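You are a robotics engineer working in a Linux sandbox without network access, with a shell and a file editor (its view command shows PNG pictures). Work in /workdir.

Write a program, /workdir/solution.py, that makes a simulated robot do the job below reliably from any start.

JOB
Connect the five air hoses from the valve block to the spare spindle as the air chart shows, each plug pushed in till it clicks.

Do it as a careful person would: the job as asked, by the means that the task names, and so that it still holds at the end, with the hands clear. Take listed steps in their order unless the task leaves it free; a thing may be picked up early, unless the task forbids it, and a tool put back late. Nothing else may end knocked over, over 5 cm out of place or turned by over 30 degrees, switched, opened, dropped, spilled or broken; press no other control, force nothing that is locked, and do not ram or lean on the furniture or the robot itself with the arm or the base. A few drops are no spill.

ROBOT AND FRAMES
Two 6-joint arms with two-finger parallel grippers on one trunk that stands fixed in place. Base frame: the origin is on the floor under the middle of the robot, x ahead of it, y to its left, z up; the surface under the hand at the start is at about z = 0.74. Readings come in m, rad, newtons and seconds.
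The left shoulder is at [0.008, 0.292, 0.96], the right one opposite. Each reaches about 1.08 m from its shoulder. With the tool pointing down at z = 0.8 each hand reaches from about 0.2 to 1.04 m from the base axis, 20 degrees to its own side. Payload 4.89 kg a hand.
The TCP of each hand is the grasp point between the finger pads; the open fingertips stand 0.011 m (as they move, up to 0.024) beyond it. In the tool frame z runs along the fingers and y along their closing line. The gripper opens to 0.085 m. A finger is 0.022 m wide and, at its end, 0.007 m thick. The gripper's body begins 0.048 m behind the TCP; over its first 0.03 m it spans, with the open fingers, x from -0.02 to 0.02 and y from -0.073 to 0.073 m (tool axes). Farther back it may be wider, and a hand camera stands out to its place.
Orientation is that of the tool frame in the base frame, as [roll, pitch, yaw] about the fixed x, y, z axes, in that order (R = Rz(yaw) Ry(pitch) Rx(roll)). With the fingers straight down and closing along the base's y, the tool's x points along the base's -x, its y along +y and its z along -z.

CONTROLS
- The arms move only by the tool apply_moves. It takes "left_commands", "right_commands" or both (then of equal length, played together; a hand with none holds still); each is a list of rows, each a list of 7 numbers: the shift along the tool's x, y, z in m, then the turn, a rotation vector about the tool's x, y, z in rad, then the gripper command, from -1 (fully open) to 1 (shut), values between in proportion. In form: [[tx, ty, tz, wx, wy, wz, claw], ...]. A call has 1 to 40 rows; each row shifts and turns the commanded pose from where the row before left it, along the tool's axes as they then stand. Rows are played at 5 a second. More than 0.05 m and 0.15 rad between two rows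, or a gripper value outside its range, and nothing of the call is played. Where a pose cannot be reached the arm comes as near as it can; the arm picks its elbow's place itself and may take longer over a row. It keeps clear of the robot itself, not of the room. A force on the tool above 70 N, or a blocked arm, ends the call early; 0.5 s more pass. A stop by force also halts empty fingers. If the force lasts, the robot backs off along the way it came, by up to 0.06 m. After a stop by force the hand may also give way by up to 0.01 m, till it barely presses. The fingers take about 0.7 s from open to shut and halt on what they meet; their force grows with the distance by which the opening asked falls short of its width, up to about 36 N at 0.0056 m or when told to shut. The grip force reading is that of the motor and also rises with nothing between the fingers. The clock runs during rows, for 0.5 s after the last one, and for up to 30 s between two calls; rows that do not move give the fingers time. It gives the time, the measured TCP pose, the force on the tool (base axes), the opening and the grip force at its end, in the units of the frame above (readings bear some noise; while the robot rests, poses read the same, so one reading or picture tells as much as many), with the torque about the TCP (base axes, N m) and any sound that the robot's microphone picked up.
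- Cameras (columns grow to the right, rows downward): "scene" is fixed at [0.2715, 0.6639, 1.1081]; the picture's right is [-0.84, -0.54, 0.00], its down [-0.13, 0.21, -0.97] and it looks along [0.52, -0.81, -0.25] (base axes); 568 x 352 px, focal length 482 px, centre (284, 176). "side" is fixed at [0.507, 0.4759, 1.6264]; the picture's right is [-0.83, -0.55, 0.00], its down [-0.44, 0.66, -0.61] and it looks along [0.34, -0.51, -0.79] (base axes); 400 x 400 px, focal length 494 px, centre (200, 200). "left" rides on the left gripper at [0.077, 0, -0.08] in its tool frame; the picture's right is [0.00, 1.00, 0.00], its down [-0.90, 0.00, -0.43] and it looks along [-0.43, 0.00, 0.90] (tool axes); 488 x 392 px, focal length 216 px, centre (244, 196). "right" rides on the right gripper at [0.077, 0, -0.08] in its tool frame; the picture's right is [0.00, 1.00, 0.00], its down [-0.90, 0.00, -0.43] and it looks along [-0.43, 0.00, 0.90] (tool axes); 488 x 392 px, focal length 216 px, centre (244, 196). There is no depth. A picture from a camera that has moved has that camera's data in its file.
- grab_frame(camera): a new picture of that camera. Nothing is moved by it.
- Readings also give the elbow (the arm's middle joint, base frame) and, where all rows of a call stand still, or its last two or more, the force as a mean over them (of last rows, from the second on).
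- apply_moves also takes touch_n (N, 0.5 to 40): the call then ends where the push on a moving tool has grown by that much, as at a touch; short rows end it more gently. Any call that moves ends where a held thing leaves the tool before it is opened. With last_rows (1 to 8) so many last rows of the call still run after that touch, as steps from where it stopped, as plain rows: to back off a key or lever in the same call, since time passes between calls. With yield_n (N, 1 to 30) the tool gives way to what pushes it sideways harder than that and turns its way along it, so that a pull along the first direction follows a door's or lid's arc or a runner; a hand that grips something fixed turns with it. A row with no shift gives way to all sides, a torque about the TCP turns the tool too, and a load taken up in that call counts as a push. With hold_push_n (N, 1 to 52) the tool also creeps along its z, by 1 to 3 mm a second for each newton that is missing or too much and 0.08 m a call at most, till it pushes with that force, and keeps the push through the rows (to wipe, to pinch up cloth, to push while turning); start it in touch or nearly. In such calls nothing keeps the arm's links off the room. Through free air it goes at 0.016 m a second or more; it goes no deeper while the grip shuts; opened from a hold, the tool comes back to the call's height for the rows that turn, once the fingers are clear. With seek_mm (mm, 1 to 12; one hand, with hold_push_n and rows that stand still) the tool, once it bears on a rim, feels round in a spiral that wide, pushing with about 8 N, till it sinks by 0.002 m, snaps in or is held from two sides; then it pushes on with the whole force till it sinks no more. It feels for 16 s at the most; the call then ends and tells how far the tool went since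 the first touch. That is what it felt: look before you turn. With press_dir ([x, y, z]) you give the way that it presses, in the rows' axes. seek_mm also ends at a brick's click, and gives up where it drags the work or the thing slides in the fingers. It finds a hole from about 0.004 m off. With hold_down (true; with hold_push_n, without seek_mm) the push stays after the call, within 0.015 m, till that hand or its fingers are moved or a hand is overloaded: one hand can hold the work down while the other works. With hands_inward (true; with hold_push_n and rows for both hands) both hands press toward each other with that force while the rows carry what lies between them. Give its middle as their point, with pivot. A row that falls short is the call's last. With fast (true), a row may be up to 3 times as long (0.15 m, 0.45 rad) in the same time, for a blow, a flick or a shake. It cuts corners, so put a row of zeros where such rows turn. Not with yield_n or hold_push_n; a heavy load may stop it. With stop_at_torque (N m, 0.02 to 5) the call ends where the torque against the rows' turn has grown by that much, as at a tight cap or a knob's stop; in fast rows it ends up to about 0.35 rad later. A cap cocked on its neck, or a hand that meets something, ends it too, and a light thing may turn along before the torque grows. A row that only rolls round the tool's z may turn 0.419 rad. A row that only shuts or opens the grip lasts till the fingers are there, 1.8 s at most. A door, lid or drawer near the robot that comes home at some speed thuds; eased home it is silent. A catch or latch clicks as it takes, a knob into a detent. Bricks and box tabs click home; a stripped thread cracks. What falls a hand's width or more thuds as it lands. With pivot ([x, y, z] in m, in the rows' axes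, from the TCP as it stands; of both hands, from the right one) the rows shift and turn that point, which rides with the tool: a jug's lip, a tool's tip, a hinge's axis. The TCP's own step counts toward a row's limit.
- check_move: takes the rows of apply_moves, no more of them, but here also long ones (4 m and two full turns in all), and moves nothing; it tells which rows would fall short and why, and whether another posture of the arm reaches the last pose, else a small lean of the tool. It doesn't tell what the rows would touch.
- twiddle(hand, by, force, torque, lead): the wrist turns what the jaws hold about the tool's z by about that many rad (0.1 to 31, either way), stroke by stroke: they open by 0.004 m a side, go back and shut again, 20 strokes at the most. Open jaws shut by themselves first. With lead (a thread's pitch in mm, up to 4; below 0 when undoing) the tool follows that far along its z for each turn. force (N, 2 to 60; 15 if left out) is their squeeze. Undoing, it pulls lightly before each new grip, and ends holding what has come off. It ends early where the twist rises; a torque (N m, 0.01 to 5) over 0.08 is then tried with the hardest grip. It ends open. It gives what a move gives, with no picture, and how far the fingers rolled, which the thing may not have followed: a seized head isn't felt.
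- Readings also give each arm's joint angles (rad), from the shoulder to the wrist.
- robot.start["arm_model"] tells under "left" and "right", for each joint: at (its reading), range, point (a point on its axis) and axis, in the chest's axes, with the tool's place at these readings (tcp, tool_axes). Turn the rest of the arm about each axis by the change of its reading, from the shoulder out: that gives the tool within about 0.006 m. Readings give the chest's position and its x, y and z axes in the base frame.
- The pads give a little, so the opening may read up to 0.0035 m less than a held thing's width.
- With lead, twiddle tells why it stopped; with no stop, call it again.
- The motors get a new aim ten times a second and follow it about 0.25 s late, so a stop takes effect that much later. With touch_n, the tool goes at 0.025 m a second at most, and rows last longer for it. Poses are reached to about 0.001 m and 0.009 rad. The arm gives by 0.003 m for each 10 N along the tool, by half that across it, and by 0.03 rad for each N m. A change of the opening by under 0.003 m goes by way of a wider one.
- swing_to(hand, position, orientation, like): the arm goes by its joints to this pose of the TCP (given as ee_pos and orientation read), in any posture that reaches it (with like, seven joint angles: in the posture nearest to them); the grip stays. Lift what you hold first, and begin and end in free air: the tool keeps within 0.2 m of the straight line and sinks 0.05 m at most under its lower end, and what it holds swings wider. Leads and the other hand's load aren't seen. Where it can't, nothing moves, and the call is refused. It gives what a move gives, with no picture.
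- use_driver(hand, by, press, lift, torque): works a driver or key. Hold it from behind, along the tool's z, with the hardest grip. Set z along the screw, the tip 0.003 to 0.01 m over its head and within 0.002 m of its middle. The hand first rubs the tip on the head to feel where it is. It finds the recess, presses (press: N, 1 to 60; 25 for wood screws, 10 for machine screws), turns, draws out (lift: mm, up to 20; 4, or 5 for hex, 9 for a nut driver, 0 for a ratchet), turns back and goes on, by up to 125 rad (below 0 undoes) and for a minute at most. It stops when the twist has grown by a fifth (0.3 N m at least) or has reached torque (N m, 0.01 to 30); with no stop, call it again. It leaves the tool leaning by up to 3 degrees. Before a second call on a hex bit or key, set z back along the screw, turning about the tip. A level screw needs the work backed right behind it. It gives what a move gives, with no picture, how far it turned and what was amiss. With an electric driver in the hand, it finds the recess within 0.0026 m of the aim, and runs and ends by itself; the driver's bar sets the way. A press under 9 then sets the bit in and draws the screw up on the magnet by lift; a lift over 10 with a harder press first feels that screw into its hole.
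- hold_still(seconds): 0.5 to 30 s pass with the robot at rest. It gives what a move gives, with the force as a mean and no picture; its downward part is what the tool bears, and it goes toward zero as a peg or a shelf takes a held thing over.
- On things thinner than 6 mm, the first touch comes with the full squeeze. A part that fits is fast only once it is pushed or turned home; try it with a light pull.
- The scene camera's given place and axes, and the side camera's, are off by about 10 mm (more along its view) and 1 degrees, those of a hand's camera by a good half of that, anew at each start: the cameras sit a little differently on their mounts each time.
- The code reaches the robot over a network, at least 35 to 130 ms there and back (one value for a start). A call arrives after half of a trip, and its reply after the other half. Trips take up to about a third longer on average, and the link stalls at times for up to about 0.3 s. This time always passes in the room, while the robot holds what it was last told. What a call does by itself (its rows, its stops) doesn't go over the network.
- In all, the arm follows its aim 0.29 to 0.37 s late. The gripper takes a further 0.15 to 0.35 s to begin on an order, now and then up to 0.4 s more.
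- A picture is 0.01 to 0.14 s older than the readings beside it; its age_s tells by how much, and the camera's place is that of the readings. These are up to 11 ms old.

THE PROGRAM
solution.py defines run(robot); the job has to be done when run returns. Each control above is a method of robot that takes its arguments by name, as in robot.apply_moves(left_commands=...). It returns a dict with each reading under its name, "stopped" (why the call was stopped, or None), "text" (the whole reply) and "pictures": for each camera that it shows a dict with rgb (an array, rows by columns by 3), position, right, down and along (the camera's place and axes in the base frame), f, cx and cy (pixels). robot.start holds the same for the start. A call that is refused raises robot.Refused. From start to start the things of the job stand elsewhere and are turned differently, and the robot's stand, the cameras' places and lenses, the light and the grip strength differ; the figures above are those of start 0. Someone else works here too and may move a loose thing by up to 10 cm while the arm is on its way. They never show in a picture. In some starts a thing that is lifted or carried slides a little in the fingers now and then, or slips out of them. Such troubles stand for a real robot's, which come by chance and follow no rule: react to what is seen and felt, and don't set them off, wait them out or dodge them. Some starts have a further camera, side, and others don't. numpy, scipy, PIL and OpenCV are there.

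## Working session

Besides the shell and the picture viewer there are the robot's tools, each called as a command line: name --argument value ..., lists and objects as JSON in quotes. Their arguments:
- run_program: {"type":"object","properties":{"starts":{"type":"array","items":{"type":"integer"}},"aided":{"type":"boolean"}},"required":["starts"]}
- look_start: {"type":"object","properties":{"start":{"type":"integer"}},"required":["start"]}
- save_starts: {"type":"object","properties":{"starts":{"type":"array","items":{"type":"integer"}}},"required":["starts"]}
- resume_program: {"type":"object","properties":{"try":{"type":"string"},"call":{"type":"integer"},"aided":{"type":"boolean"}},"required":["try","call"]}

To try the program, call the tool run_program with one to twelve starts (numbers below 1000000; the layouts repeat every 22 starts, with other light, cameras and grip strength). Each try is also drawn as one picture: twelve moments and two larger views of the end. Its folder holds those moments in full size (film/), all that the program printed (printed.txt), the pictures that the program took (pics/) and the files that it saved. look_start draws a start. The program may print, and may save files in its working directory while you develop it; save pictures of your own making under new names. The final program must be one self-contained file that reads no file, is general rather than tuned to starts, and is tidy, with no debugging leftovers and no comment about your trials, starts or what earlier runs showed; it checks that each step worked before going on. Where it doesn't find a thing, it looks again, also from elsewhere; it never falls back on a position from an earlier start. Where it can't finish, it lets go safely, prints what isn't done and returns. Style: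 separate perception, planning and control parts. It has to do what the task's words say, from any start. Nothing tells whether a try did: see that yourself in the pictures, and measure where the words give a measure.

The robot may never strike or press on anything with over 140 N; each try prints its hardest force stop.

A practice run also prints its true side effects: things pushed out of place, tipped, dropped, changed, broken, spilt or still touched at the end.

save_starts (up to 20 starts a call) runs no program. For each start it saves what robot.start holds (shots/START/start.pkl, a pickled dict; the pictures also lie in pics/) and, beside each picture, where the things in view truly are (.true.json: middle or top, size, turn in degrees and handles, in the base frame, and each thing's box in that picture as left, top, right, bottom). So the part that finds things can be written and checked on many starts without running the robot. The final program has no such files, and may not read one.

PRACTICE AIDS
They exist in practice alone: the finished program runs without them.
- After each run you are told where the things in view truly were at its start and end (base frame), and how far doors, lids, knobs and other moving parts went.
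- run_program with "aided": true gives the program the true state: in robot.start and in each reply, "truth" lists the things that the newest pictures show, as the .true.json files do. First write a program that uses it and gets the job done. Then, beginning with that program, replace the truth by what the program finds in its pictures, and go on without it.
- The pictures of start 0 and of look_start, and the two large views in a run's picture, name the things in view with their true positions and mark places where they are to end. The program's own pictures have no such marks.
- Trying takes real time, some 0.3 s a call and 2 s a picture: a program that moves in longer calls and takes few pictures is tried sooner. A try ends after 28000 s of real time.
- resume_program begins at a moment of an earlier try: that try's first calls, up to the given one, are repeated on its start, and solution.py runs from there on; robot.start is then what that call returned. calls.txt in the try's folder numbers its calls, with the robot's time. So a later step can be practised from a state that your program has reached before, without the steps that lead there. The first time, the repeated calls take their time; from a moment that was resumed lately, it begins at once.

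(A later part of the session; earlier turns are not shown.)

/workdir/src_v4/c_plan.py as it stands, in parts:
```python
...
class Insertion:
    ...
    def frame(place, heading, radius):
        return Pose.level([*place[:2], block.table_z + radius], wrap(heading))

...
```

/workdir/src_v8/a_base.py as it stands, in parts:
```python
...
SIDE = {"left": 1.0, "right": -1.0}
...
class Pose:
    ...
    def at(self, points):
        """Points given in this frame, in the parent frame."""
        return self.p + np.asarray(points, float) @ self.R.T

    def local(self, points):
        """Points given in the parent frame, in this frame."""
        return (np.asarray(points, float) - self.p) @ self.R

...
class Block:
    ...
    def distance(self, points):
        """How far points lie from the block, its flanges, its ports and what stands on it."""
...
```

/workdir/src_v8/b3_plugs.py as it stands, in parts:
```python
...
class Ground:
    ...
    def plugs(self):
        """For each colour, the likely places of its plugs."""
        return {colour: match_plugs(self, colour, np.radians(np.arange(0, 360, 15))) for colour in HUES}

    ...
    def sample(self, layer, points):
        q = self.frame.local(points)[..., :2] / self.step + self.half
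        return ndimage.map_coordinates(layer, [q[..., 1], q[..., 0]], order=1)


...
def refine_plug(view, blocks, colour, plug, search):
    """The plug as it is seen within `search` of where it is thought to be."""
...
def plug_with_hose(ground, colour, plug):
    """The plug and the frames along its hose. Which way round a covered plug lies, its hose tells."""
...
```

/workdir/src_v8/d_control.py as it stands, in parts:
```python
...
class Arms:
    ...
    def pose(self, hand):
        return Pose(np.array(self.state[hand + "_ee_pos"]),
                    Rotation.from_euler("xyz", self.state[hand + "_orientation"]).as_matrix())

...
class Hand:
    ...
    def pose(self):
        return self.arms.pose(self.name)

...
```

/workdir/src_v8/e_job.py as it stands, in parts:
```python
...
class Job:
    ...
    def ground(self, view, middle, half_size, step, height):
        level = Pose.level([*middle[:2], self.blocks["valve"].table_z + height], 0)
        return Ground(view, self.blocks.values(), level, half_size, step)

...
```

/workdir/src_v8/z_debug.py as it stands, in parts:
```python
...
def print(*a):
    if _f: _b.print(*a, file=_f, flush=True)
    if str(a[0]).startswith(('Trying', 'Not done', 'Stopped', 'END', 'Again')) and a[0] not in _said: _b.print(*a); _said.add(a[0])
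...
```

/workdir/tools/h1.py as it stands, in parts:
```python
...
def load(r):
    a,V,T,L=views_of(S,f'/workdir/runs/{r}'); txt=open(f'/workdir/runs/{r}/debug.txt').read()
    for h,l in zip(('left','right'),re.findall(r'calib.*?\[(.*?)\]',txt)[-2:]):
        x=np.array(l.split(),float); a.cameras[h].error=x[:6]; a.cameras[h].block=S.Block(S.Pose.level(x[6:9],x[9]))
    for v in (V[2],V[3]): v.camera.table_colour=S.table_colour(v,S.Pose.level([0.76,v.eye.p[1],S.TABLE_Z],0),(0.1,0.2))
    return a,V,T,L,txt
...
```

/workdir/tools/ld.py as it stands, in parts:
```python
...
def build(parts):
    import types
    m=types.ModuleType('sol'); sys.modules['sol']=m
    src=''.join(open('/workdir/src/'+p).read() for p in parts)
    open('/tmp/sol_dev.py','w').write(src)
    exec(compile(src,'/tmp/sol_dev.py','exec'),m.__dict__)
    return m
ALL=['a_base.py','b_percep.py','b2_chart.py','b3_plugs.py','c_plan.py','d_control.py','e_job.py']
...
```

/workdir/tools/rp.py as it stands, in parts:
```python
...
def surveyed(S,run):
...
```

```bash
cd /workdir; grep -l 'heard: pop' runs/*/debug.txt; cat > tools/ride.py <<'EOF'
from rp import *
import re, glob
from multiprocessing import Pool
def one(run):
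    S=build(ALL)
    try: J,V,L=surveyed(S,run)
    except Exception as e: return [f'{run} skip {e!r}'[:80]]
    S.print=lambda *a:None
    att=[]; cur=None; last=None
    for l in open(f'/workdir/runs/{run}/debug.txt'):
        m=re.match(r'\s+#(\d+) grab_frame',l)
        if m: last=int(m.group(1))
        if l.startswith('PLUG'):
            w=l.split(); cur=dict(name='spindle' if w[1]=='secure' else w[1],colour=w[2],view=None,held=False,done=False); att.append(cur)
        elif cur and l.startswith('  cand') and cur['view'] is None: cur['view']=last
        elif cur and l.startswith('  HELD'): cur['held']=True
        elif cur and 'heard: snap' in l: cur['done']=True
    done=set(); out=[]
    for a in att:
        a['loose']=[c for c in S.HUES if (a['name'],c) not in done]
        if a['done']: done.add((a['name'],a['colour']))
        if a['view'] is None: continue
        hand=J.hands[a['name']]; b=J.blocks[a['name']]; v=V[a['view']]
        g=J.ground(v,b.frame.at([-0.15,0.11*S.SIDE[hand],-0.042]),(0.27,0.38),0.002,0.008); a['g']=g
        a['P']={}
        for c in a['loose']:
            ps=[S.refine_plug(v,J.blocks.values(),c,p,0.004) for p in g.plugs[c][:2]]
            ps=[p for p in ps if p.score>0.5 and b.distance(p.pose.p)>0.005]
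            if ps: a['P'][c]=S.plug_with_hose(g,c,max(ps,key=lambda p:p.score))
    for i,a in enumerate(att):
        if not(a['done'] and a['view'] and a['colour'] in a['P']): continue
        nx=next((n for n in att[i+1:] if n['name']==a['name'] and n['view']),None)
        if not nx: continue
        pa,ha=a['P'][a['colour']]
        if not ha: continue
        A=np.array([f.p for f in ha[:60]])
        for c,(pb,hb) in a['P'].items():
            if c==a['colour']: continue
            B=np.array([pb.pose.at([x,0,0]) for x in np.arange(0.024,-0.025,-0.006)]+[f.p for f in hb[:60]])
            D=np.linalg.norm(A[:,None]-B[None],axis=2); near=D.min(axis=1)<0.004
            txt=''
            if near.any():
                ia=np.argmax(near); j=ia
                while j<len(near) and near[j]: j+=1
                top=(a['g'].sample(a['g'].layers[c],A[ia:j])-a['g'].sample(a['g'].layers[a['colour']],A[ia:j])).max()
                txt=f'cross a={0.03+ia*0.006:.2f} b={D[ia].argmin()*0.006-0.024:.2f} top={top:+.1f}'
            q=nx['P'].get(c); d=np.linalg.norm(q[0].pose.p-pb.pose.p) if q else np.nan
            out.append((run,a['name'],a['colour'],c,a['view'],txt,d,None if not q else (round(float(q[0].score),2),J.blocks[a['name']].frame.local(q[0].pose.p)[:2].round(2))))
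    return out
if __name__=='__main__':
    runs=[d.split('/')[-1] for p in ('016','018','021','023') for d in sorted(glob.glob(f'/workdir/runs/{p}_*'))]
    R=[r for o in Pool(4).map(one,runs,1) for r in o]
    pickle.dump(R,open('/workdir/tools/ride.pkl','wb'))
EOF
nproc; cd tools; OMP_NUM_THREADS=1 timeout 570 python3 ride.py; python3 - <<'EOF'
import pickle, numpy as np
R=pickle.load(open('ride.pkl','rb'))
print([r for r in R if isinstance(r,str)])
R=[r for r in R if not isinstance(r,str)]
print(len(R), sum(bool(r[5]) for r in R))
for r in R:
    if not r[6]<0.05: print(r[0][2:],r[1][0],r[2],r[3],r[4],r[5],round(r[6],2),r[7])
EOF
```

```text
runs/023_start106/debug.txt
2Traceback (most recent call last):
  File "<stdin>", line 2, in <module>
FileNotFoundError: [Errno 2] No such file or directory: 'ride.pkl'
```

```bash
cd /workdir/tools; sed -i 's/Pool(4)/Pool(2)/' ride.py; OMP_NUM_THREADS=1 OPENBLAS_NUM_THREADS=1 python3 ride.py; python3 - <<'EOF'
import pickle, numpy as np
R=pickle.load(open('ride.pkl','rb'))
print([r for r in R if isinstance(r,str)])
R=[r for r in R if not isinstance(r,str)]
print(len(R), sum(bool(r[5]) for r in R))
for r in R:
    if not r[6]<0.05: print(r[0][2:],r[1][0],r[2],r[3],r[4],r[5],round(r[6],2),r[7])
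EOF
```

```text
[]
822 127
6_start44 v orange yellow 38  nan None
6_start44 s orange yellow 192 cross a=0.19 b=0.07 top=+1.0 0.16 (0.85, array([-0.2 , -0.19]))
6_start55 s red yellow 123 cross a=0.16 b=0.19 top=+1.0 nan None
6_start55 s green yellow 181  nan None
6_start62 s blue green 168 cross a=0.14 b=0.05 top=+1.0 0.1 (0.57, array([-0.1 ,  0.06]))
8_start73 s blue green 154  0.05 (0.81, array([-0.13, -0.19]))
8_start74 v orange yellow 50  0.06 (0.54, array([-0.05, -0.26]))
8_start74 s orange yellow 192 cross a=0.23 b=0.11 top=+1.0 0.17 (0.85, array([-0.25, -0.15]))
8_start84 s red orange 138 cross a=0.05 b=0.07 top=+1.0 0.27 (0.79, array([-0.01,  0.1 ]))
8_start84 s red green 138  0.05 (0.78, array([-0.19,  0.01]))
8_start84 s red blue 138  0.06 (0.81, array([-0.15, -0.05]))
8_start84 s blue green 156  0.07 (0.78, array([-0.12,  0.02]))
8_start84 s green orange 190  0.13 (0.7, array([-0.03,  0.14]))
1_start110 v orange yellow 53  nan None
1_start110 s orange yellow 195  0.17 (0.82, array([-0.22, -0.18]))
1_start124 s red orange 111 cross a=0.38 b=0.16 top=-0.7 0.48 (0.82, array([ 0.02, -0.22]))
1_start126 s red blue 122  0.06 (0.84, array([-0.22, -0.03]))
1_start2002 v green yellow 55  nan None
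1_start2002 s orange yellow 192  0.16 (0.85, array([-0.19, -0.19]))
3_start106 s red green 138  0.07 (0.8, array([-0.22,  0.04]))
3_start106 s red blue 138  0.07 (0.83, array([-0.22, -0.04]))
3_start106 s blue green 156 cross a=0.12 b=0.04 top=+0.9 nan None
3_start128 s blue green 142 cross a=0.14 b=0.10 top=-1.0 0.1 (0.78, array([-0.13, -0.03]))
3_start150 s blue green 156 cross a=0.15 b=0.08 top=-1.0 0.07 (0.75, array([-0.12,  0.02]))
3_start18 s red blue 142  0.05 (0.82, array([-0.15, -0.03]))
3_start18 s blue green 161  0.08 (0.79, array([-0.12,  0.02]))
3_start3318 s red green 138  0.06 (0.73, array([-0.22,  0.01]))
3_start3318 s red blue 138  0.05 (0.73, array([-0.2 , -0.07]))
3_start3318 s green orange 202  0.09 (0.73, array([-0.  , -0.14]))
3_start40 s blue green 156 cross a=0.15 b=0.08 top=-1.0 0.07 (0.82, array([-0.12,  0.02]))
```

```bash
cd /workdir; cat build.sh; wc -l src/*.py; cat src/a_base.py src/c_plan.py
```

```text
cd /workdir
PARTS="src/a_base.py src/b_percep.py src/b2_chart.py src/b3_plugs.py src/c_plan.py src/d_control.py src/e_job.py"
case "$1" in
  final) cat $PARTS | grep -v '# DEBUG' | python3 -c "import sys; sys.stdout.write(sys.stdin.read().rstrip() + '\n')" > solution.py;;
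  fault) cat $PARTS src/z_debug.py src/z_fault.py > solution.py;;
  *) cat $PARTS src/z_debug.py > solution.py;;
esac
python3 -c "import solution"
  148 src/a_base.py
   79 src/b2_chart.py
  182 src/b3_plugs.py
  179 src/b_percep.py
  236 src/c_plan.py
  163 src/d_control.py
   24 src/e_collect.py
  344 src/e_job.py
   41 src/z_debug.py
   51 src/z_fault.py
 1447 total
"""Connect five air hoses from the valve block to the spare spindle as the air chart shows.

The hand cameras find both rows of ports (which also calibrates their mounts) and read the chart.
Then one plug at a time is found, freed if it is hemmed in, gripped by its sleeve and pushed into
its port till it clicks. At the end all plugs are looked over.
"""
from collections import Counter, defaultdict
from contextlib import contextmanager
from dataclasses import dataclass, replace
from functools import cached_property, lru_cache
from itertools import permutations, product

import cv2
import numpy as np
from scipy import fft, ndimage
from scipy.optimize import least_squares
from scipy.spatial.transform import Rotation

# Sizes of the parts, in metres.
TABLE_Z = 0.74
PORT_PITCH, PORT_HEIGHT, PORT_LENGTH = 0.054, 0.042, 0.0145
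PORT_RADIUS, BORE_RADIUS = 0.0105, 0.0046
BLOCK_HALF_WIDTH, BLOCK_HEIGHT, BLOCK_DEPTH, FLANGE = 0.14, 0.081, 0.12, 0.022
LABEL_HEIGHT = 0.0675
SLEEVE_RADIUS, SLEEVE_HALF = 0.008, 0.013
STEM_RADIUS, STEM_LENGTH, STEM_END = 0.0037, 0.0155, 0.0285
FERRULE_RADIUS, FERRULE_END = 0.005, -0.0245
HOSE_RADIUS, HOSE_LENGTH = 0.003, 0.59
BENCH_FRONT, BENCH_SIDE = 0.29, 0.43  # from a block's middle port to the bench's edges
GRIP_SETBACK = 0.0035  # behind the sleeve's middle, so that the pads stay off the port
MAX_OPENING, FINGER_HALF_WIDTH, FINGER_THICKNESS, FINGER_END = 0.085, 0.011, 0.008, 0.0242
ARM_STIFFNESS = 4000.0  # N/m

# Hues in degrees, once a picture is balanced so that the table is grey. Brass counts as yellow.
HUES = {"red": -1.0, "orange": 19.0, "yellow": 47.0, "green": 143.0, "blue": 224.0}
SIDE = {"left": 1.0, "right": -1.0}
OTHER = {"left": "right", "right": "left"}
UP = np.array([0.0, 0.0, 1.0])
STILL = [0.0] * 6


class Failure(Exception):
    """A step that could not be done."""


# ======================================================================================
# Geometry
# ======================================================================================

def turn(axis, angle):
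    return Rotation.from_euler(axis, angle).as_matrix()


def wrap(angle):
    return (angle + np.pi) % (2 * np.pi) - np.pi


def box_distance(points, low, high):
    outside = np.maximum(low - points, points - high)
    return np.linalg.norm(np.maximum(outside, 0), axis=-1) + np.minimum(outside.max(axis=-1), 0)


def tool_axes(heading=0.0, pitch=0.0, roll=0.0, spin=0.0):
    """Fingers down and camera facing `heading`; `pitch` swings the fingers ahead, `roll` to the left."""
    return turn("z", heading) @ turn("x", roll) @ turn("y", -pitch) @ turn("z", spin) @ np.diag([-1.0, 1.0, -1.0])


@dataclass
class Pose:
    p: np.ndarray
    R: np.ndarray

    @staticmethod
    def level(position, heading):
        return Pose(np.array(position, float), turn("z", heading))

    @property
    def heading(self):
        return np.arctan2(self.R[1, 0], self.R[0, 0])

    def __matmul__(self, other):
        return Pose(self.p + self.R @ other.p, self.R @ other.R)

    def inverse(self):
        return Pose(-self.R.T @ self.p, self.R.T)

    def at(self, points):
        """Points given in this frame, in the parent frame."""
        return self.p + np.asarray(points, float) @ self.R.T

    def local(self, points):
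        """Points given in the parent frame, in this frame."""
        return (np.asarray(points, float) - self.p) @ self.R

    def shifted(self, shift):
        return Pose(self.p + shift, self.R)

    def withdrawn(self, distance):
        """A tool's pose drawn back along its fingers."""
        return self.shifted(-distance * self.R[:, 2])


@dataclass
class Block:
    """A row of five ports. Its frame lies in the middle port's mouth, x pointing into it."""
    frame: Pose

    def port(self, index):
        """Ports count from the left, seen from the front."""
        return Pose(self.frame.at([0, (2 - index) * PORT_PITCH, 0]), self.frame.R)

    @property
    def mouths(self):
        return np.array([self.port(i).p for i in range(5)])

    @property
    def table_z(self):
        return self.frame.p[2] - PORT_HEIGHT

    def from_edge(self, points):
        """How far inside the bench's front edge points lie."""
        return self.frame.local(points)[..., 0] + BENCH_FRONT

    @property
    def outlines(self):
        """The corners of boxes around the body, its foot and each port."""
        def box(x0, y, half_width, z0, z1):
            return self.frame.at(list(product((x0, BLOCK_DEPTH), (y - half_width, y + half_width), (z0, z1))))

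        foot, rim = -PORT_HEIGHT, PORT_RADIUS + 0.001
        return [box(PORT_LENGTH - 0.002, 0, BLOCK_HALF_WIDTH + 0.002, foot, foot + BLOCK_HEIGHT),
                box(PORT_LENGTH - 0.002, 0, BLOCK_HALF_WIDTH + FLANGE + 0.002, foot, foot + 0.008),
                *(box(-0.001, place * PORT_PITCH, rim, -rim, rim) for place in range(-2, 3))]

    def distance(self, points):
        """How far points lie from the block, its flanges, its ports and what stands on it."""
        q = self.frame.local(points) + [0, 0, PORT_HEIGHT]

        def box(front, half_width, top, bottom=-1):
            return box_distance(q, [front, -half_width, bottom], [1, half_width, top])

        return np.min([box(PORT_LENGTH, BLOCK_HALF_WIDTH, BLOCK_HEIGHT),
                       box(PORT_LENGTH, BLOCK_HALF_WIDTH + FLANGE, 0.012),
                       box(0.04, BLOCK_HALF_WIDTH + FLANGE, 0.115),
                       box(0, 2 * PORT_PITCH + PORT_RADIUS, PORT_HEIGHT + PORT_RADIUS, PORT_HEIGHT - PORT_RADIUS)],
                      axis=0)


# ======================================================================================
# Planning
# ======================================================================================

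class Reach:
    """The kinematics of one arm, from the robot's own model of it."""

    def __init__(self, model, chest):
        self.home, self.limits = np.array(model["at"]), np.array(model["range"])
        self.points, self.axes = chest.at(model["point"]), np.array(model["axis"]) @ chest.R.T
        tool_turn = Rotation.from_matrix(np.array(model["tool_axes"]).T)
        self.tool = chest @ Pose(np.array(model["tcp"]), tool_turn.as_matrix())

    def forward(self, angles):
        """The tool's pose and each joint's place and axis."""
        link, points, axes = Pose(np.zeros(3), np.eye(3)), [], []
        for point, axis, change in zip(self.points, self.axes, angles - self.home):
            points.append(link.at(point))
            axes.append(link.R @ axis)
            R = cv2.Rodrigues(axis * change)[0]
            link = link @ Pose(point - R @ point, R)
        return link @ self.tool, np.array(points), np.array(axes)

    def joint_places(self, tool):
        """Where the joints stand with the tool at this pose; None if the arm can't get there with ease."""
        angles = self.home.copy()
        angles[-1] += (tool_heading(tool) - tool_heading(self.tool)) * self.axes[-1, 2]
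        for _ in range(25):
            pose, points, axes = self.forward(angles)
            error = np.r_[tool.p - pose.p, Rotation.from_matrix(tool.R @ pose.R.T).as_rotvec()]
            if np.abs(error).max() < 1e-3:
                room = np.minimum(angles - self.limits[:, 0], self.limits[:, 1] - angles)
                return points if (room >= [0.1, 0.1, -1, 0.42, 0.1, 0.1, 0.2]).all() else None
            jacobian = np.hstack([np.cross(axes, pose.p - points), axes]).T
            change = jacobian.T @ np.linalg.solve(jacobian @ jacobian.T + 1e-4 * np.eye(6), error)
            angles += change * min(1, 0.5 / np.abs(change).max())
        return None


def tool_heading(tool):
    return np.arctan2(-tool.R[1, 0], -tool.R[0, 0])


def gripper_outline(opening):
    """Points on the outside of the gripper and its camera, in the tool frame."""
    half = opening / 2
    heights = np.arange(0, 0.12, 0.006)
    wide = np.interp(heights, [0, 0.02, 0.037, 0.051, 0.087], [*(half + np.array([0.008, 0.013, 0.015, 0.031])), 0.062])
    thick = np.interp(heights, [0.04, 0.05, 0.1, 0.11], [FINGER_HALF_WIDTH, 0.02, 0.02, 0.04])
    fingers = [[a * x, b * y, FINGER_END - height] for height, x, y in zip(heights, thick, wide)
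               for a, b in product((-1, 0, 1), repeat=2)]
    return np.array(fingers + list(product((0.06, 0.11), (-0.03, 0, 0.03), (-0.065, -0.11))))


@dataclass
class Hold:
    """A place on a plug or hose where it could be gripped; the hand would face along the frame's x."""
    frame: Pose
    radius: float
    cost: float
    for_insertion: bool = False

    @property
    def on_plug(self):
        return self.radius > HOSE_RADIUS

    @property
    def height(self):
        return SLEEVE_RADIUS if self.on_plug else HOSE_RADIUS


@dataclass
class Grasp:
    """A tool pose with the fingertips down at the table: either side of a hold or, shut, behind it as a rake."""
    hand: str
    hold: Hold
    tool: Pose
    opening: float
    cost: float
    insertion_pitch: float = None  # given if the plug can go into its port as it's then held

    @property
    def above(self):
        return self.tool.withdrawn(0.11)


@dataclass
class Insertion:
    """A plug in the fingers and the port that it goes into. Depths are those of its tip in the port."""
    port: Pose
    held: Pose

    def tool_at(self, depth):
        return self.port @ Pose.level([depth - STEM_END, 0, 0], 0) @ self.held.inverse()

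    def depth(self, tool):
        return self.port.local((tool @ self.held).at([STEM_END, 0, 0]))[0]


def holds_on(plug, hose, block):
    """The holds on a plug, if it is in sight, and along its hose, as far as they lie on the bench."""
    places = [(frame, HOSE_RADIUS, 0.05 + 0.004 * index) for index, frame in enumerate(hose) if index % 3 == 2]
    if plug.in_sight:
        parts = ((-GRIP_SETBACK, SLEEVE_RADIUS, 0.08 * plug.covered), (-0.029, FERRULE_RADIUS, 0.045),
                 (0.029, STEM_RADIUS, 0.04))
        places += [(plug.pose @ Pose.level([along, 0, 0], 0), radius, cost) for along, radius, cost in parts]
    holds = []
    for (place, radius, cost), about in product(places, (0, np.pi)):
        hold = Hold(place, radius, cost + 0.003 * about, radius == SLEEVE_RADIUS and not (about or plug.covered))
        hold.frame = Pose.level([*place.p[:2], block.table_z + hold.height], wrap(place.heading + about))
        holds.append(hold)
    return [hold for hold in holds if block.from_edge(hold.frame.p) > 0]


def pinches(hand, ground, hold, insertion_pitches):
    """The ways to grip a hold. Beside a plug, a finger may come down on a hose; opened wide, they take a bundle."""
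    leans = (list(product((0, 0.15, 0.3, -0.15), 0.12 * np.arange(-4, 5))) if hold.on_plug
             else [(0, 0), (0.15, 0), (-0.15, 0), (0, 0.1), (0, -0.1)])
    for play, reluctance in ((0.012, 0.0), (0.006, 0.006), (0.034, 0.4)):
        opening = 2 * hold.radius + play
        outer = opening / 2 + FINGER_THICKNESS
        prints = [[[x, side * y, 0] for x in np.linspace(-0.013, 0.013, 14)
                   for y in np.linspace(hold.radius + 0.0035, outer + 0.002, 7)] for side in (-1, 1)]
        clutter, tall = (ground.sample(layer, hold.frame.at(prints)).mean(axis=1).max()
                         for layer in (ground.cluttered, ground.tall))
        if clutter > 0.03 and not hold.on_plug:
            continue
        crowding = (clutter > 0.03) * (0.04 + 0.08 * clutter) + (tall > 0.03) * (0.09 + 0.6 * tall)
        for pitch, roll in leans:
            axes = tool_axes(hold.frame.heading, pitch, roll)
            raised = outer * abs(np.sin(roll)) + FINGER_HALF_WIDTH * abs(np.sin(pitch))
            if raised < hold.height + (0.001 if hold.radius == SLEEVE_RADIUS else -0.001):
                tool = Pose(hold.frame.p + ((hold.height - raised) / -axes[2, 2] - FINGER_END) * axes[:, 2], axes)
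                fit = hold.for_insertion and raised < 0.004 and pitch in insertion_pitches
                cost = hold.cost + crowding + reluctance + 0.1 * raised / hold.height + (0 if fit else 0.08)
                yield Grasp(hand, hold, tool, opening, cost, pitch if fit else None)


def rakes(hand, hold):
    """The ways to slant the shut fingers in behind a hose that lies across the robot's front."""
    beyond = hold.frame.R[:, 1] * np.sign(hold.frame.R[0, 1])
    if not hold.on_plug and beyond[0] > 0.75:
        for lean, behind in product((0.35, 0.55, 0.75), (0.008, 0.005)):
            axes = tool_axes(hold.frame.heading, roll=lean * np.sign(hold.frame.R[0, 1]))
            corner = hold.frame.p + behind * beyond - HOSE_RADIUS * UP
            tips = corner + FINGER_THICKNESS * (np.cos(lean) * beyond + np.sin(lean) * UP)
            yield Grasp(hand, hold, Pose(tips, axes).withdrawn(FINGER_END), 0.0,
                        0.23 + 0.5 * hold.cost + 0.02 * lean - 5 * behind)


class Planner:
    """Chooses grasps, leans and resting places that the arms can reach without touching anything."""

    def __init__(self, start, blocks):
        chest = Pose(np.array(start["chest position"]), np.array(start["chest axes"]).T)
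        self.reach = {hand: Reach(start["arm_model"][hand], chest) for hand in SIDE}
        self.blocks, self.taken_ports = list(blocks), []
        self.wall = min(block.frame.p[1] for block in self.blocks) - BENCH_SIDE - 0.015

    def reaches(self, hand, tool):
        if tool.at(gripper_outline(0.03))[:, 1].min() < self.wall + 0.02:
            return False
        joints = self.reach[hand].joint_places(tool)
        return joints is not None and joints[3:, 1].min() > self.wall + 0.08

    def clearance(self, tool, opening):
        """How far the gripper stays from the blocks and from the plugs and hoses that stand out of them."""
        outline = tool.at(gripper_outline(opening))
        plugs = [box_distance(port.local(outline), [-0.07, -SLEEVE_RADIUS, -0.012], [0, SLEEVE_RADIUS, SLEEVE_RADIUS])
                 for port in self.taken_ports]
        return np.min([block.distance(outline) for block in self.blocks] + plugs)

    def viewpoint(self, hand, camera, point, distance):
        """The pose from which the hand sees a point most nearly from above."""
        tools = [camera.tool_to_see(point, tool_axes(pitch=pitch), distance, 0.25) for pitch in (-0.1, 0.1, 0.3, 0.5)]
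        return next((tool for tool in tools if self.reaches(hand, tool)), tools[-1])

    def insertions(self, hand, port):
        """For each pitch of the hand that gets to the port, the insertion with the least roll about its axis."""
        found = {}
        for pitch, roll in product((0, 0.15, 0.3), -SIDE[hand] * np.array([0, 0.15, 0.3, 0.45])):
            axes = tool_axes(pitch=pitch)
            held = Pose(axes.T @ [GRIP_SETBACK, 0, 0] + [0, 0, FINGER_END - 0.007], axes.T)
            insertion = Insertion(Pose(port.p, port.R @ turn("x", roll)), held)
            if pitch not in found and self.reaches(hand, insertion.tool_at(STEM_LENGTH + 0.008).shifted(0.02 * UP)):
                found[pitch] = insertion
        return found

    def best_grasp(self, hand, ground, holds, insertion_pitches, margin, tried=()):
        """The most promising grasp that can be reached, shunning the places `tried` in vain; or None."""
        def cost(grasp):
            return grasp.cost + 0.1 * sum(np.linalg.norm(grasp.hold.frame.p - place) < 0.015 for place in tried)

        grasps = []
        for hold in holds:
            grasps += pinches(hand, ground, hold, insertion_pitches)
            if any(block.distance(hold.frame.p) < 0.045 for block in self.blocks):
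                grasps += rakes(hand, hold)
        return next((grasp for grasp in sorted(grasps, key=cost)
                     if self.clearance(grasp.tool, grasp.opening) > margin and self.reaches(hand, grasp.above)), None)

    def resting_pose(self, hand, ground, colour, plug, grasp, block, anchor):
        """Where to set the tool down so that the plug it carries lies free for `hand` in front of the block.

        `anchor` is where the hose's other end is fast, if it is.
        """
        others = ground.cluttered - ground.layers[colour] > 0.4
        room = ndimage.distance_transform_edt(~others & (ground.seen > 0.5)) * ground.step
        in_plug = plug.inverse() @ grasp.tool
        spots = block.frame.at(list(product(np.arange(-0.17, -0.075, 0.01), np.arange(-0.3, 0.305, 0.01), [0])))
        spots[:, 2] = plug.p[2]
        spots = spots[np.linalg.norm(spots - plug.p, axis=1) > 0.02]
        if anchor is not None:
            spots = spots[np.linalg.norm(spots - anchor, axis=1) < max(np.linalg.norm(plug.p - anchor), 0.5) + 0.01]
        near = np.linalg.norm(in_plug.p) < 0.08
        headings = np.clip(plug.heading, -1.9, 1.9) + np.linspace(-0.6, 0.6, 5) if near else [plug.heading]
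        ahead = plug.local(spots)[:, 0]  # a hose follows only when pulled, so a plug held from afar has to trail
        pushing = np.maximum(-ahead if near else 2 * (ahead + 0.05), 0)
        options = []
        for heading in headings:
            way = turn("z", heading)[:, 0]
            free = np.min([ground.sample(room, spots + along * way) + extra
                           for along, extra in ((-0.045, 0.02), (-0.02, 0.005), (0, 0), (0.02, 0.008))], axis=0)
            costs = (np.linalg.norm(spots - plug.p, axis=1) + pushing + 0.05 * abs(heading - plug.heading)
                     + 12 * np.maximum(0.04 - free, 0))
            options += [(cost, spot, heading) for cost, spot in zip(costs, spots)]
        for _, spot, heading in sorted(options, key=lambda option: option[0])[:900:3]:
            tool = Pose.level(spot, heading) @ in_plug
            if (block.from_edge(tool.p) > 0.04 and self.clearance(tool, grasp.opening) > 0.005
                    and abs(tool_heading(tool) - tool_heading(grasp.tool)) < 3
                    and self.reaches(grasp.hand, tool.withdrawn(0.06))
                    and self.reaches(hand, Pose(spot + 0.14 * UP, tool_axes(heading, 0.15)))):
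                return tool
        return grasp.tool
```

```bash
cd /workdir; cat src/d_control.py
```

```text
# ======================================================================================
# Control
# ======================================================================================

class Arms:
    """Moves the two hands and takes their pictures."""

    def __init__(self, robot):
        self.robot, self.state = robot, robot.start
        self.claw = {hand: 1 - 2 * min(self.opening(hand) / MAX_OPENING, 1.0) for hand in SIDE}
        self.cameras = {hand: Camera(robot.start["pictures"][hand], self.pose(hand)) for hand in SIDE}
        self.clicks = 0

    def pose(self, hand):
        return Pose(np.array(self.state[hand + "_ee_pos"]),
                    Rotation.from_euler("xyz", self.state[hand + "_orientation"]).as_matrix())

    def opening(self, hand):
        return self.state[hand + "_width"]

    def look(self, hand):
        picture = self.robot.grab_frame(camera=hand)["pictures"][hand]
        return View(picture["rgb"], self.pose(hand), self.cameras[hand])

    def set_opening(self, hand, width):
        """The fingers go to this opening with the next move."""
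        self.claw[hand] = float(np.clip(1 - 2 * width / MAX_OPENING, -1, 1))

    def grip(self, hand, width):
        self.set_opening(hand, width)
        self.play({hand: [STILL]})

    def travel(self, hand, *path, **options):
        self.travel_both({hand: path}, **options)

    def travel_both(self, paths, step=0.045, settle=0):
        """Go through the poses on straight lines, in free air."""
        rows = {hand: self._rows(self.pose(hand), path, step) for hand, path in paths.items()}
        count = max(len(steps) for steps in rows.values()) + settle
        if not self.play({hand: steps + [STILL] * (count - len(steps)) for hand, steps in rows.items()}):
            raise Failure("a move was cut short")
        if any(np.linalg.norm(self.pose(hand).p - path[-1].p) > 0.015 for hand, path in paths.items()):
            raise Failure("a pose was not reached")

    def probe(self, hand, *path, force, step=0.003):
        """Go slowly through the poses; True if something stopped the hand on the way."""
        return not self.play({hand: self._rows(self.pose(hand), path, step)}, touch_n=force)

    def play(self, rows, **options):
        """False if the rows were stopped."""
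        for first in range(0, max(len(steps) for steps in rows.values()), 40):
            commands = {hand + "_commands": [row + [self.claw[hand]] for row in steps[first:first + 40]]
                        for hand, steps in rows.items()}
            try:
                self.state = self.robot.apply_moves(**commands, **options)
            except self.robot.Refused as refusal:
                raise Failure(f"a move was refused ({refusal})") from refusal
            self.clicks += any(line.startswith("heard") and ("snap" in line or "click" in line)
                               for line in self.state["text"].splitlines())
            if self.state["stopped"]:
                return False
        return True

    @staticmethod
    def _rows(pose, path, step):
        """A path cut into shifts and turns along the tool's own axes."""
        rows = []
        for goal in path:
            shift, rotation = goal.p - pose.p, Rotation.from_matrix(pose.R.T @ goal.R).as_rotvec()
            count = int(max(np.linalg.norm(shift) / step, np.linalg.norm(rotation) / 0.14)) + 1
            for i in range(count):
                axes = pose.R @ Rotation.from_rotvec(rotation * i / count).as_matrix()
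                rows.append((np.r_[axes.T @ shift, rotation] / count).tolist())
            pose = goal
        return rows


class Hand:
    """The skills of one hand with plugs."""

    def __init__(self, arms, name):
        self.arms, self.name = arms, name

    @property
    def pose(self):
        return self.arms.pose(self.name)

    @property
    def opening(self):
        return self.arms.opening(self.name)

    def touch_down(self, grasp):
        """Go in along the fingers till they touch, and ease off; returns how far they stayed above the table."""
        arms, tool = self.arms, grasp.tool
        arms.set_opening(self.name, grasp.opening)
        arms.travel(self.name, tool.withdrawn(0.055), step=0.02, settle=2)
        arms.probe(self.name, tool.withdrawn(-0.004), force=4, step=0.005)
        short = self.pose.p[2] - tool.p[2]
        print("  short", round(short, 4))  # DEBUG
        if short > grasp.hold.height + 0.004:
            raise Failure("the fingers came down on something")
        arms.travel(self.name, tool.shifted((short + 0.0007) * UP))
        return short

    def close_on(self, grasp):
        """Grip a hold; once more a little higher, if a hose was pinched along with a sleeve."""
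        short = self.touch_down(grasp)
        self.arms.grip(self.name, 0)
        if grasp.hold.for_insertion and self.opening > 2 * SLEEVE_RADIUS + 0.0008 and short < 0.004:
            self.arms.grip(self.name, grasp.opening)
            self.arms.travel(self.name, grasp.tool.shifted(0.005 * UP), settle=1)
            self.arms.grip(self.name, 0)
        if self.opening < 0.002:
            raise Failure("the fingers shut on nothing")

    def rake(self, grasp):
        """Draw a hose out from under the ports with the shut fingers."""
        self.touch_down(grasp)
        self.arms.probe(self.name, self.pose.shifted([-0.045, 0, 0]), force=8, step=0.005)
        self.arms.travel(self.name, self.pose.shifted([0.003, 0, 0.03]), step=0.01)

    def holds_sleeve(self):
        return abs(self.opening - 2 * SLEEVE_RADIUS + 0.0004) < 0.0015

    def let_go(self):
        """Open a little and draw the fingers up and away."""
        self.arms.grip(self.name, self.opening + 0.01 if self.arms.claw[self.name] == 1 else self.opening)
        clear = self.pose.withdrawn(0.035)
        self.arms.travel(self.name, clear, clear.shifted([-0.04, 0, max(TABLE_Z + 0.16 - clear.p[2], 0)]), step=0.015)

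    def set_down(self, tool):
        """Lift what is held a little, bring it to the table at this pose of the tool, and let go."""
        raised = self.pose.withdrawn(max(tool.p[2] + 0.04 - self.pose.p[2], 0))
        self.arms.probe(self.name, raised, tool.shifted((raised.p[2] - tool.p[2]) * UP), force=12, step=0.01)
        if self.opening > 0.002:
            lowered = self.pose.shifted((tool.p[2] + 0.002 - self.pose.p[2]) * UP)
            self.arms.probe(self.name, lowered, force=4, step=0.006)
        self.let_go()

    def push_home(self, insertion):
        """Push the held plug into the port, feeling for the bore and rocking it if need be; True if it clicks."""
        arms, way, clicks = self.arms, insertion.port.R[:, 0], self.arms.clicks
        pressing = dict(hold_push_n=25, press_dir=insertion.held.R[:, 0].tolist())

        def loose():
            print("  depth", round(insertion.depth(self.pose), 4), arms.clicks != clicks, insertion.port.local((self.pose @ insertion.held).at([STEM_END, 0, 0])))  # DEBUG
            return arms.clicks == clicks and self.holds_sleeve()

        arms.probe(self.name, insertion.tool_at(STEM_LENGTH + 0.006), force=6)
        if loose() and insertion.depth(self.pose) > 0.006:
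            arms.probe(self.name, self.pose.shifted(0.018 * way), force=24, step=0.002)
        if loose() and insertion.depth(self.pose) > -0.008:
            arms.play({self.name: [STILL] * 5}, seek_mm=7, **pressing)
        if loose() and insertion.depth(self.pose) > 0.002:
            rocking = [[0.0, 0.0, 0.0, 0.0, tilt, 0.0] for tilt in [0] * 2 + [0.03] * 4 + [-0.03] * 8 + [0.03] * 4]
            arms.play({self.name: rocking}, pivot=insertion.held.at([STEM_END - 0.005, 0, 0]).tolist(), **pressing)
        loose()  # DEBUG
        load = np.dot(arms.state[self.name + "_wrist_force"], way)
        if load < -8:
            arms.travel(self.name, self.pose.shifted(load / ARM_STIFFNESS * way))
        return arms.clicks > clicks
```

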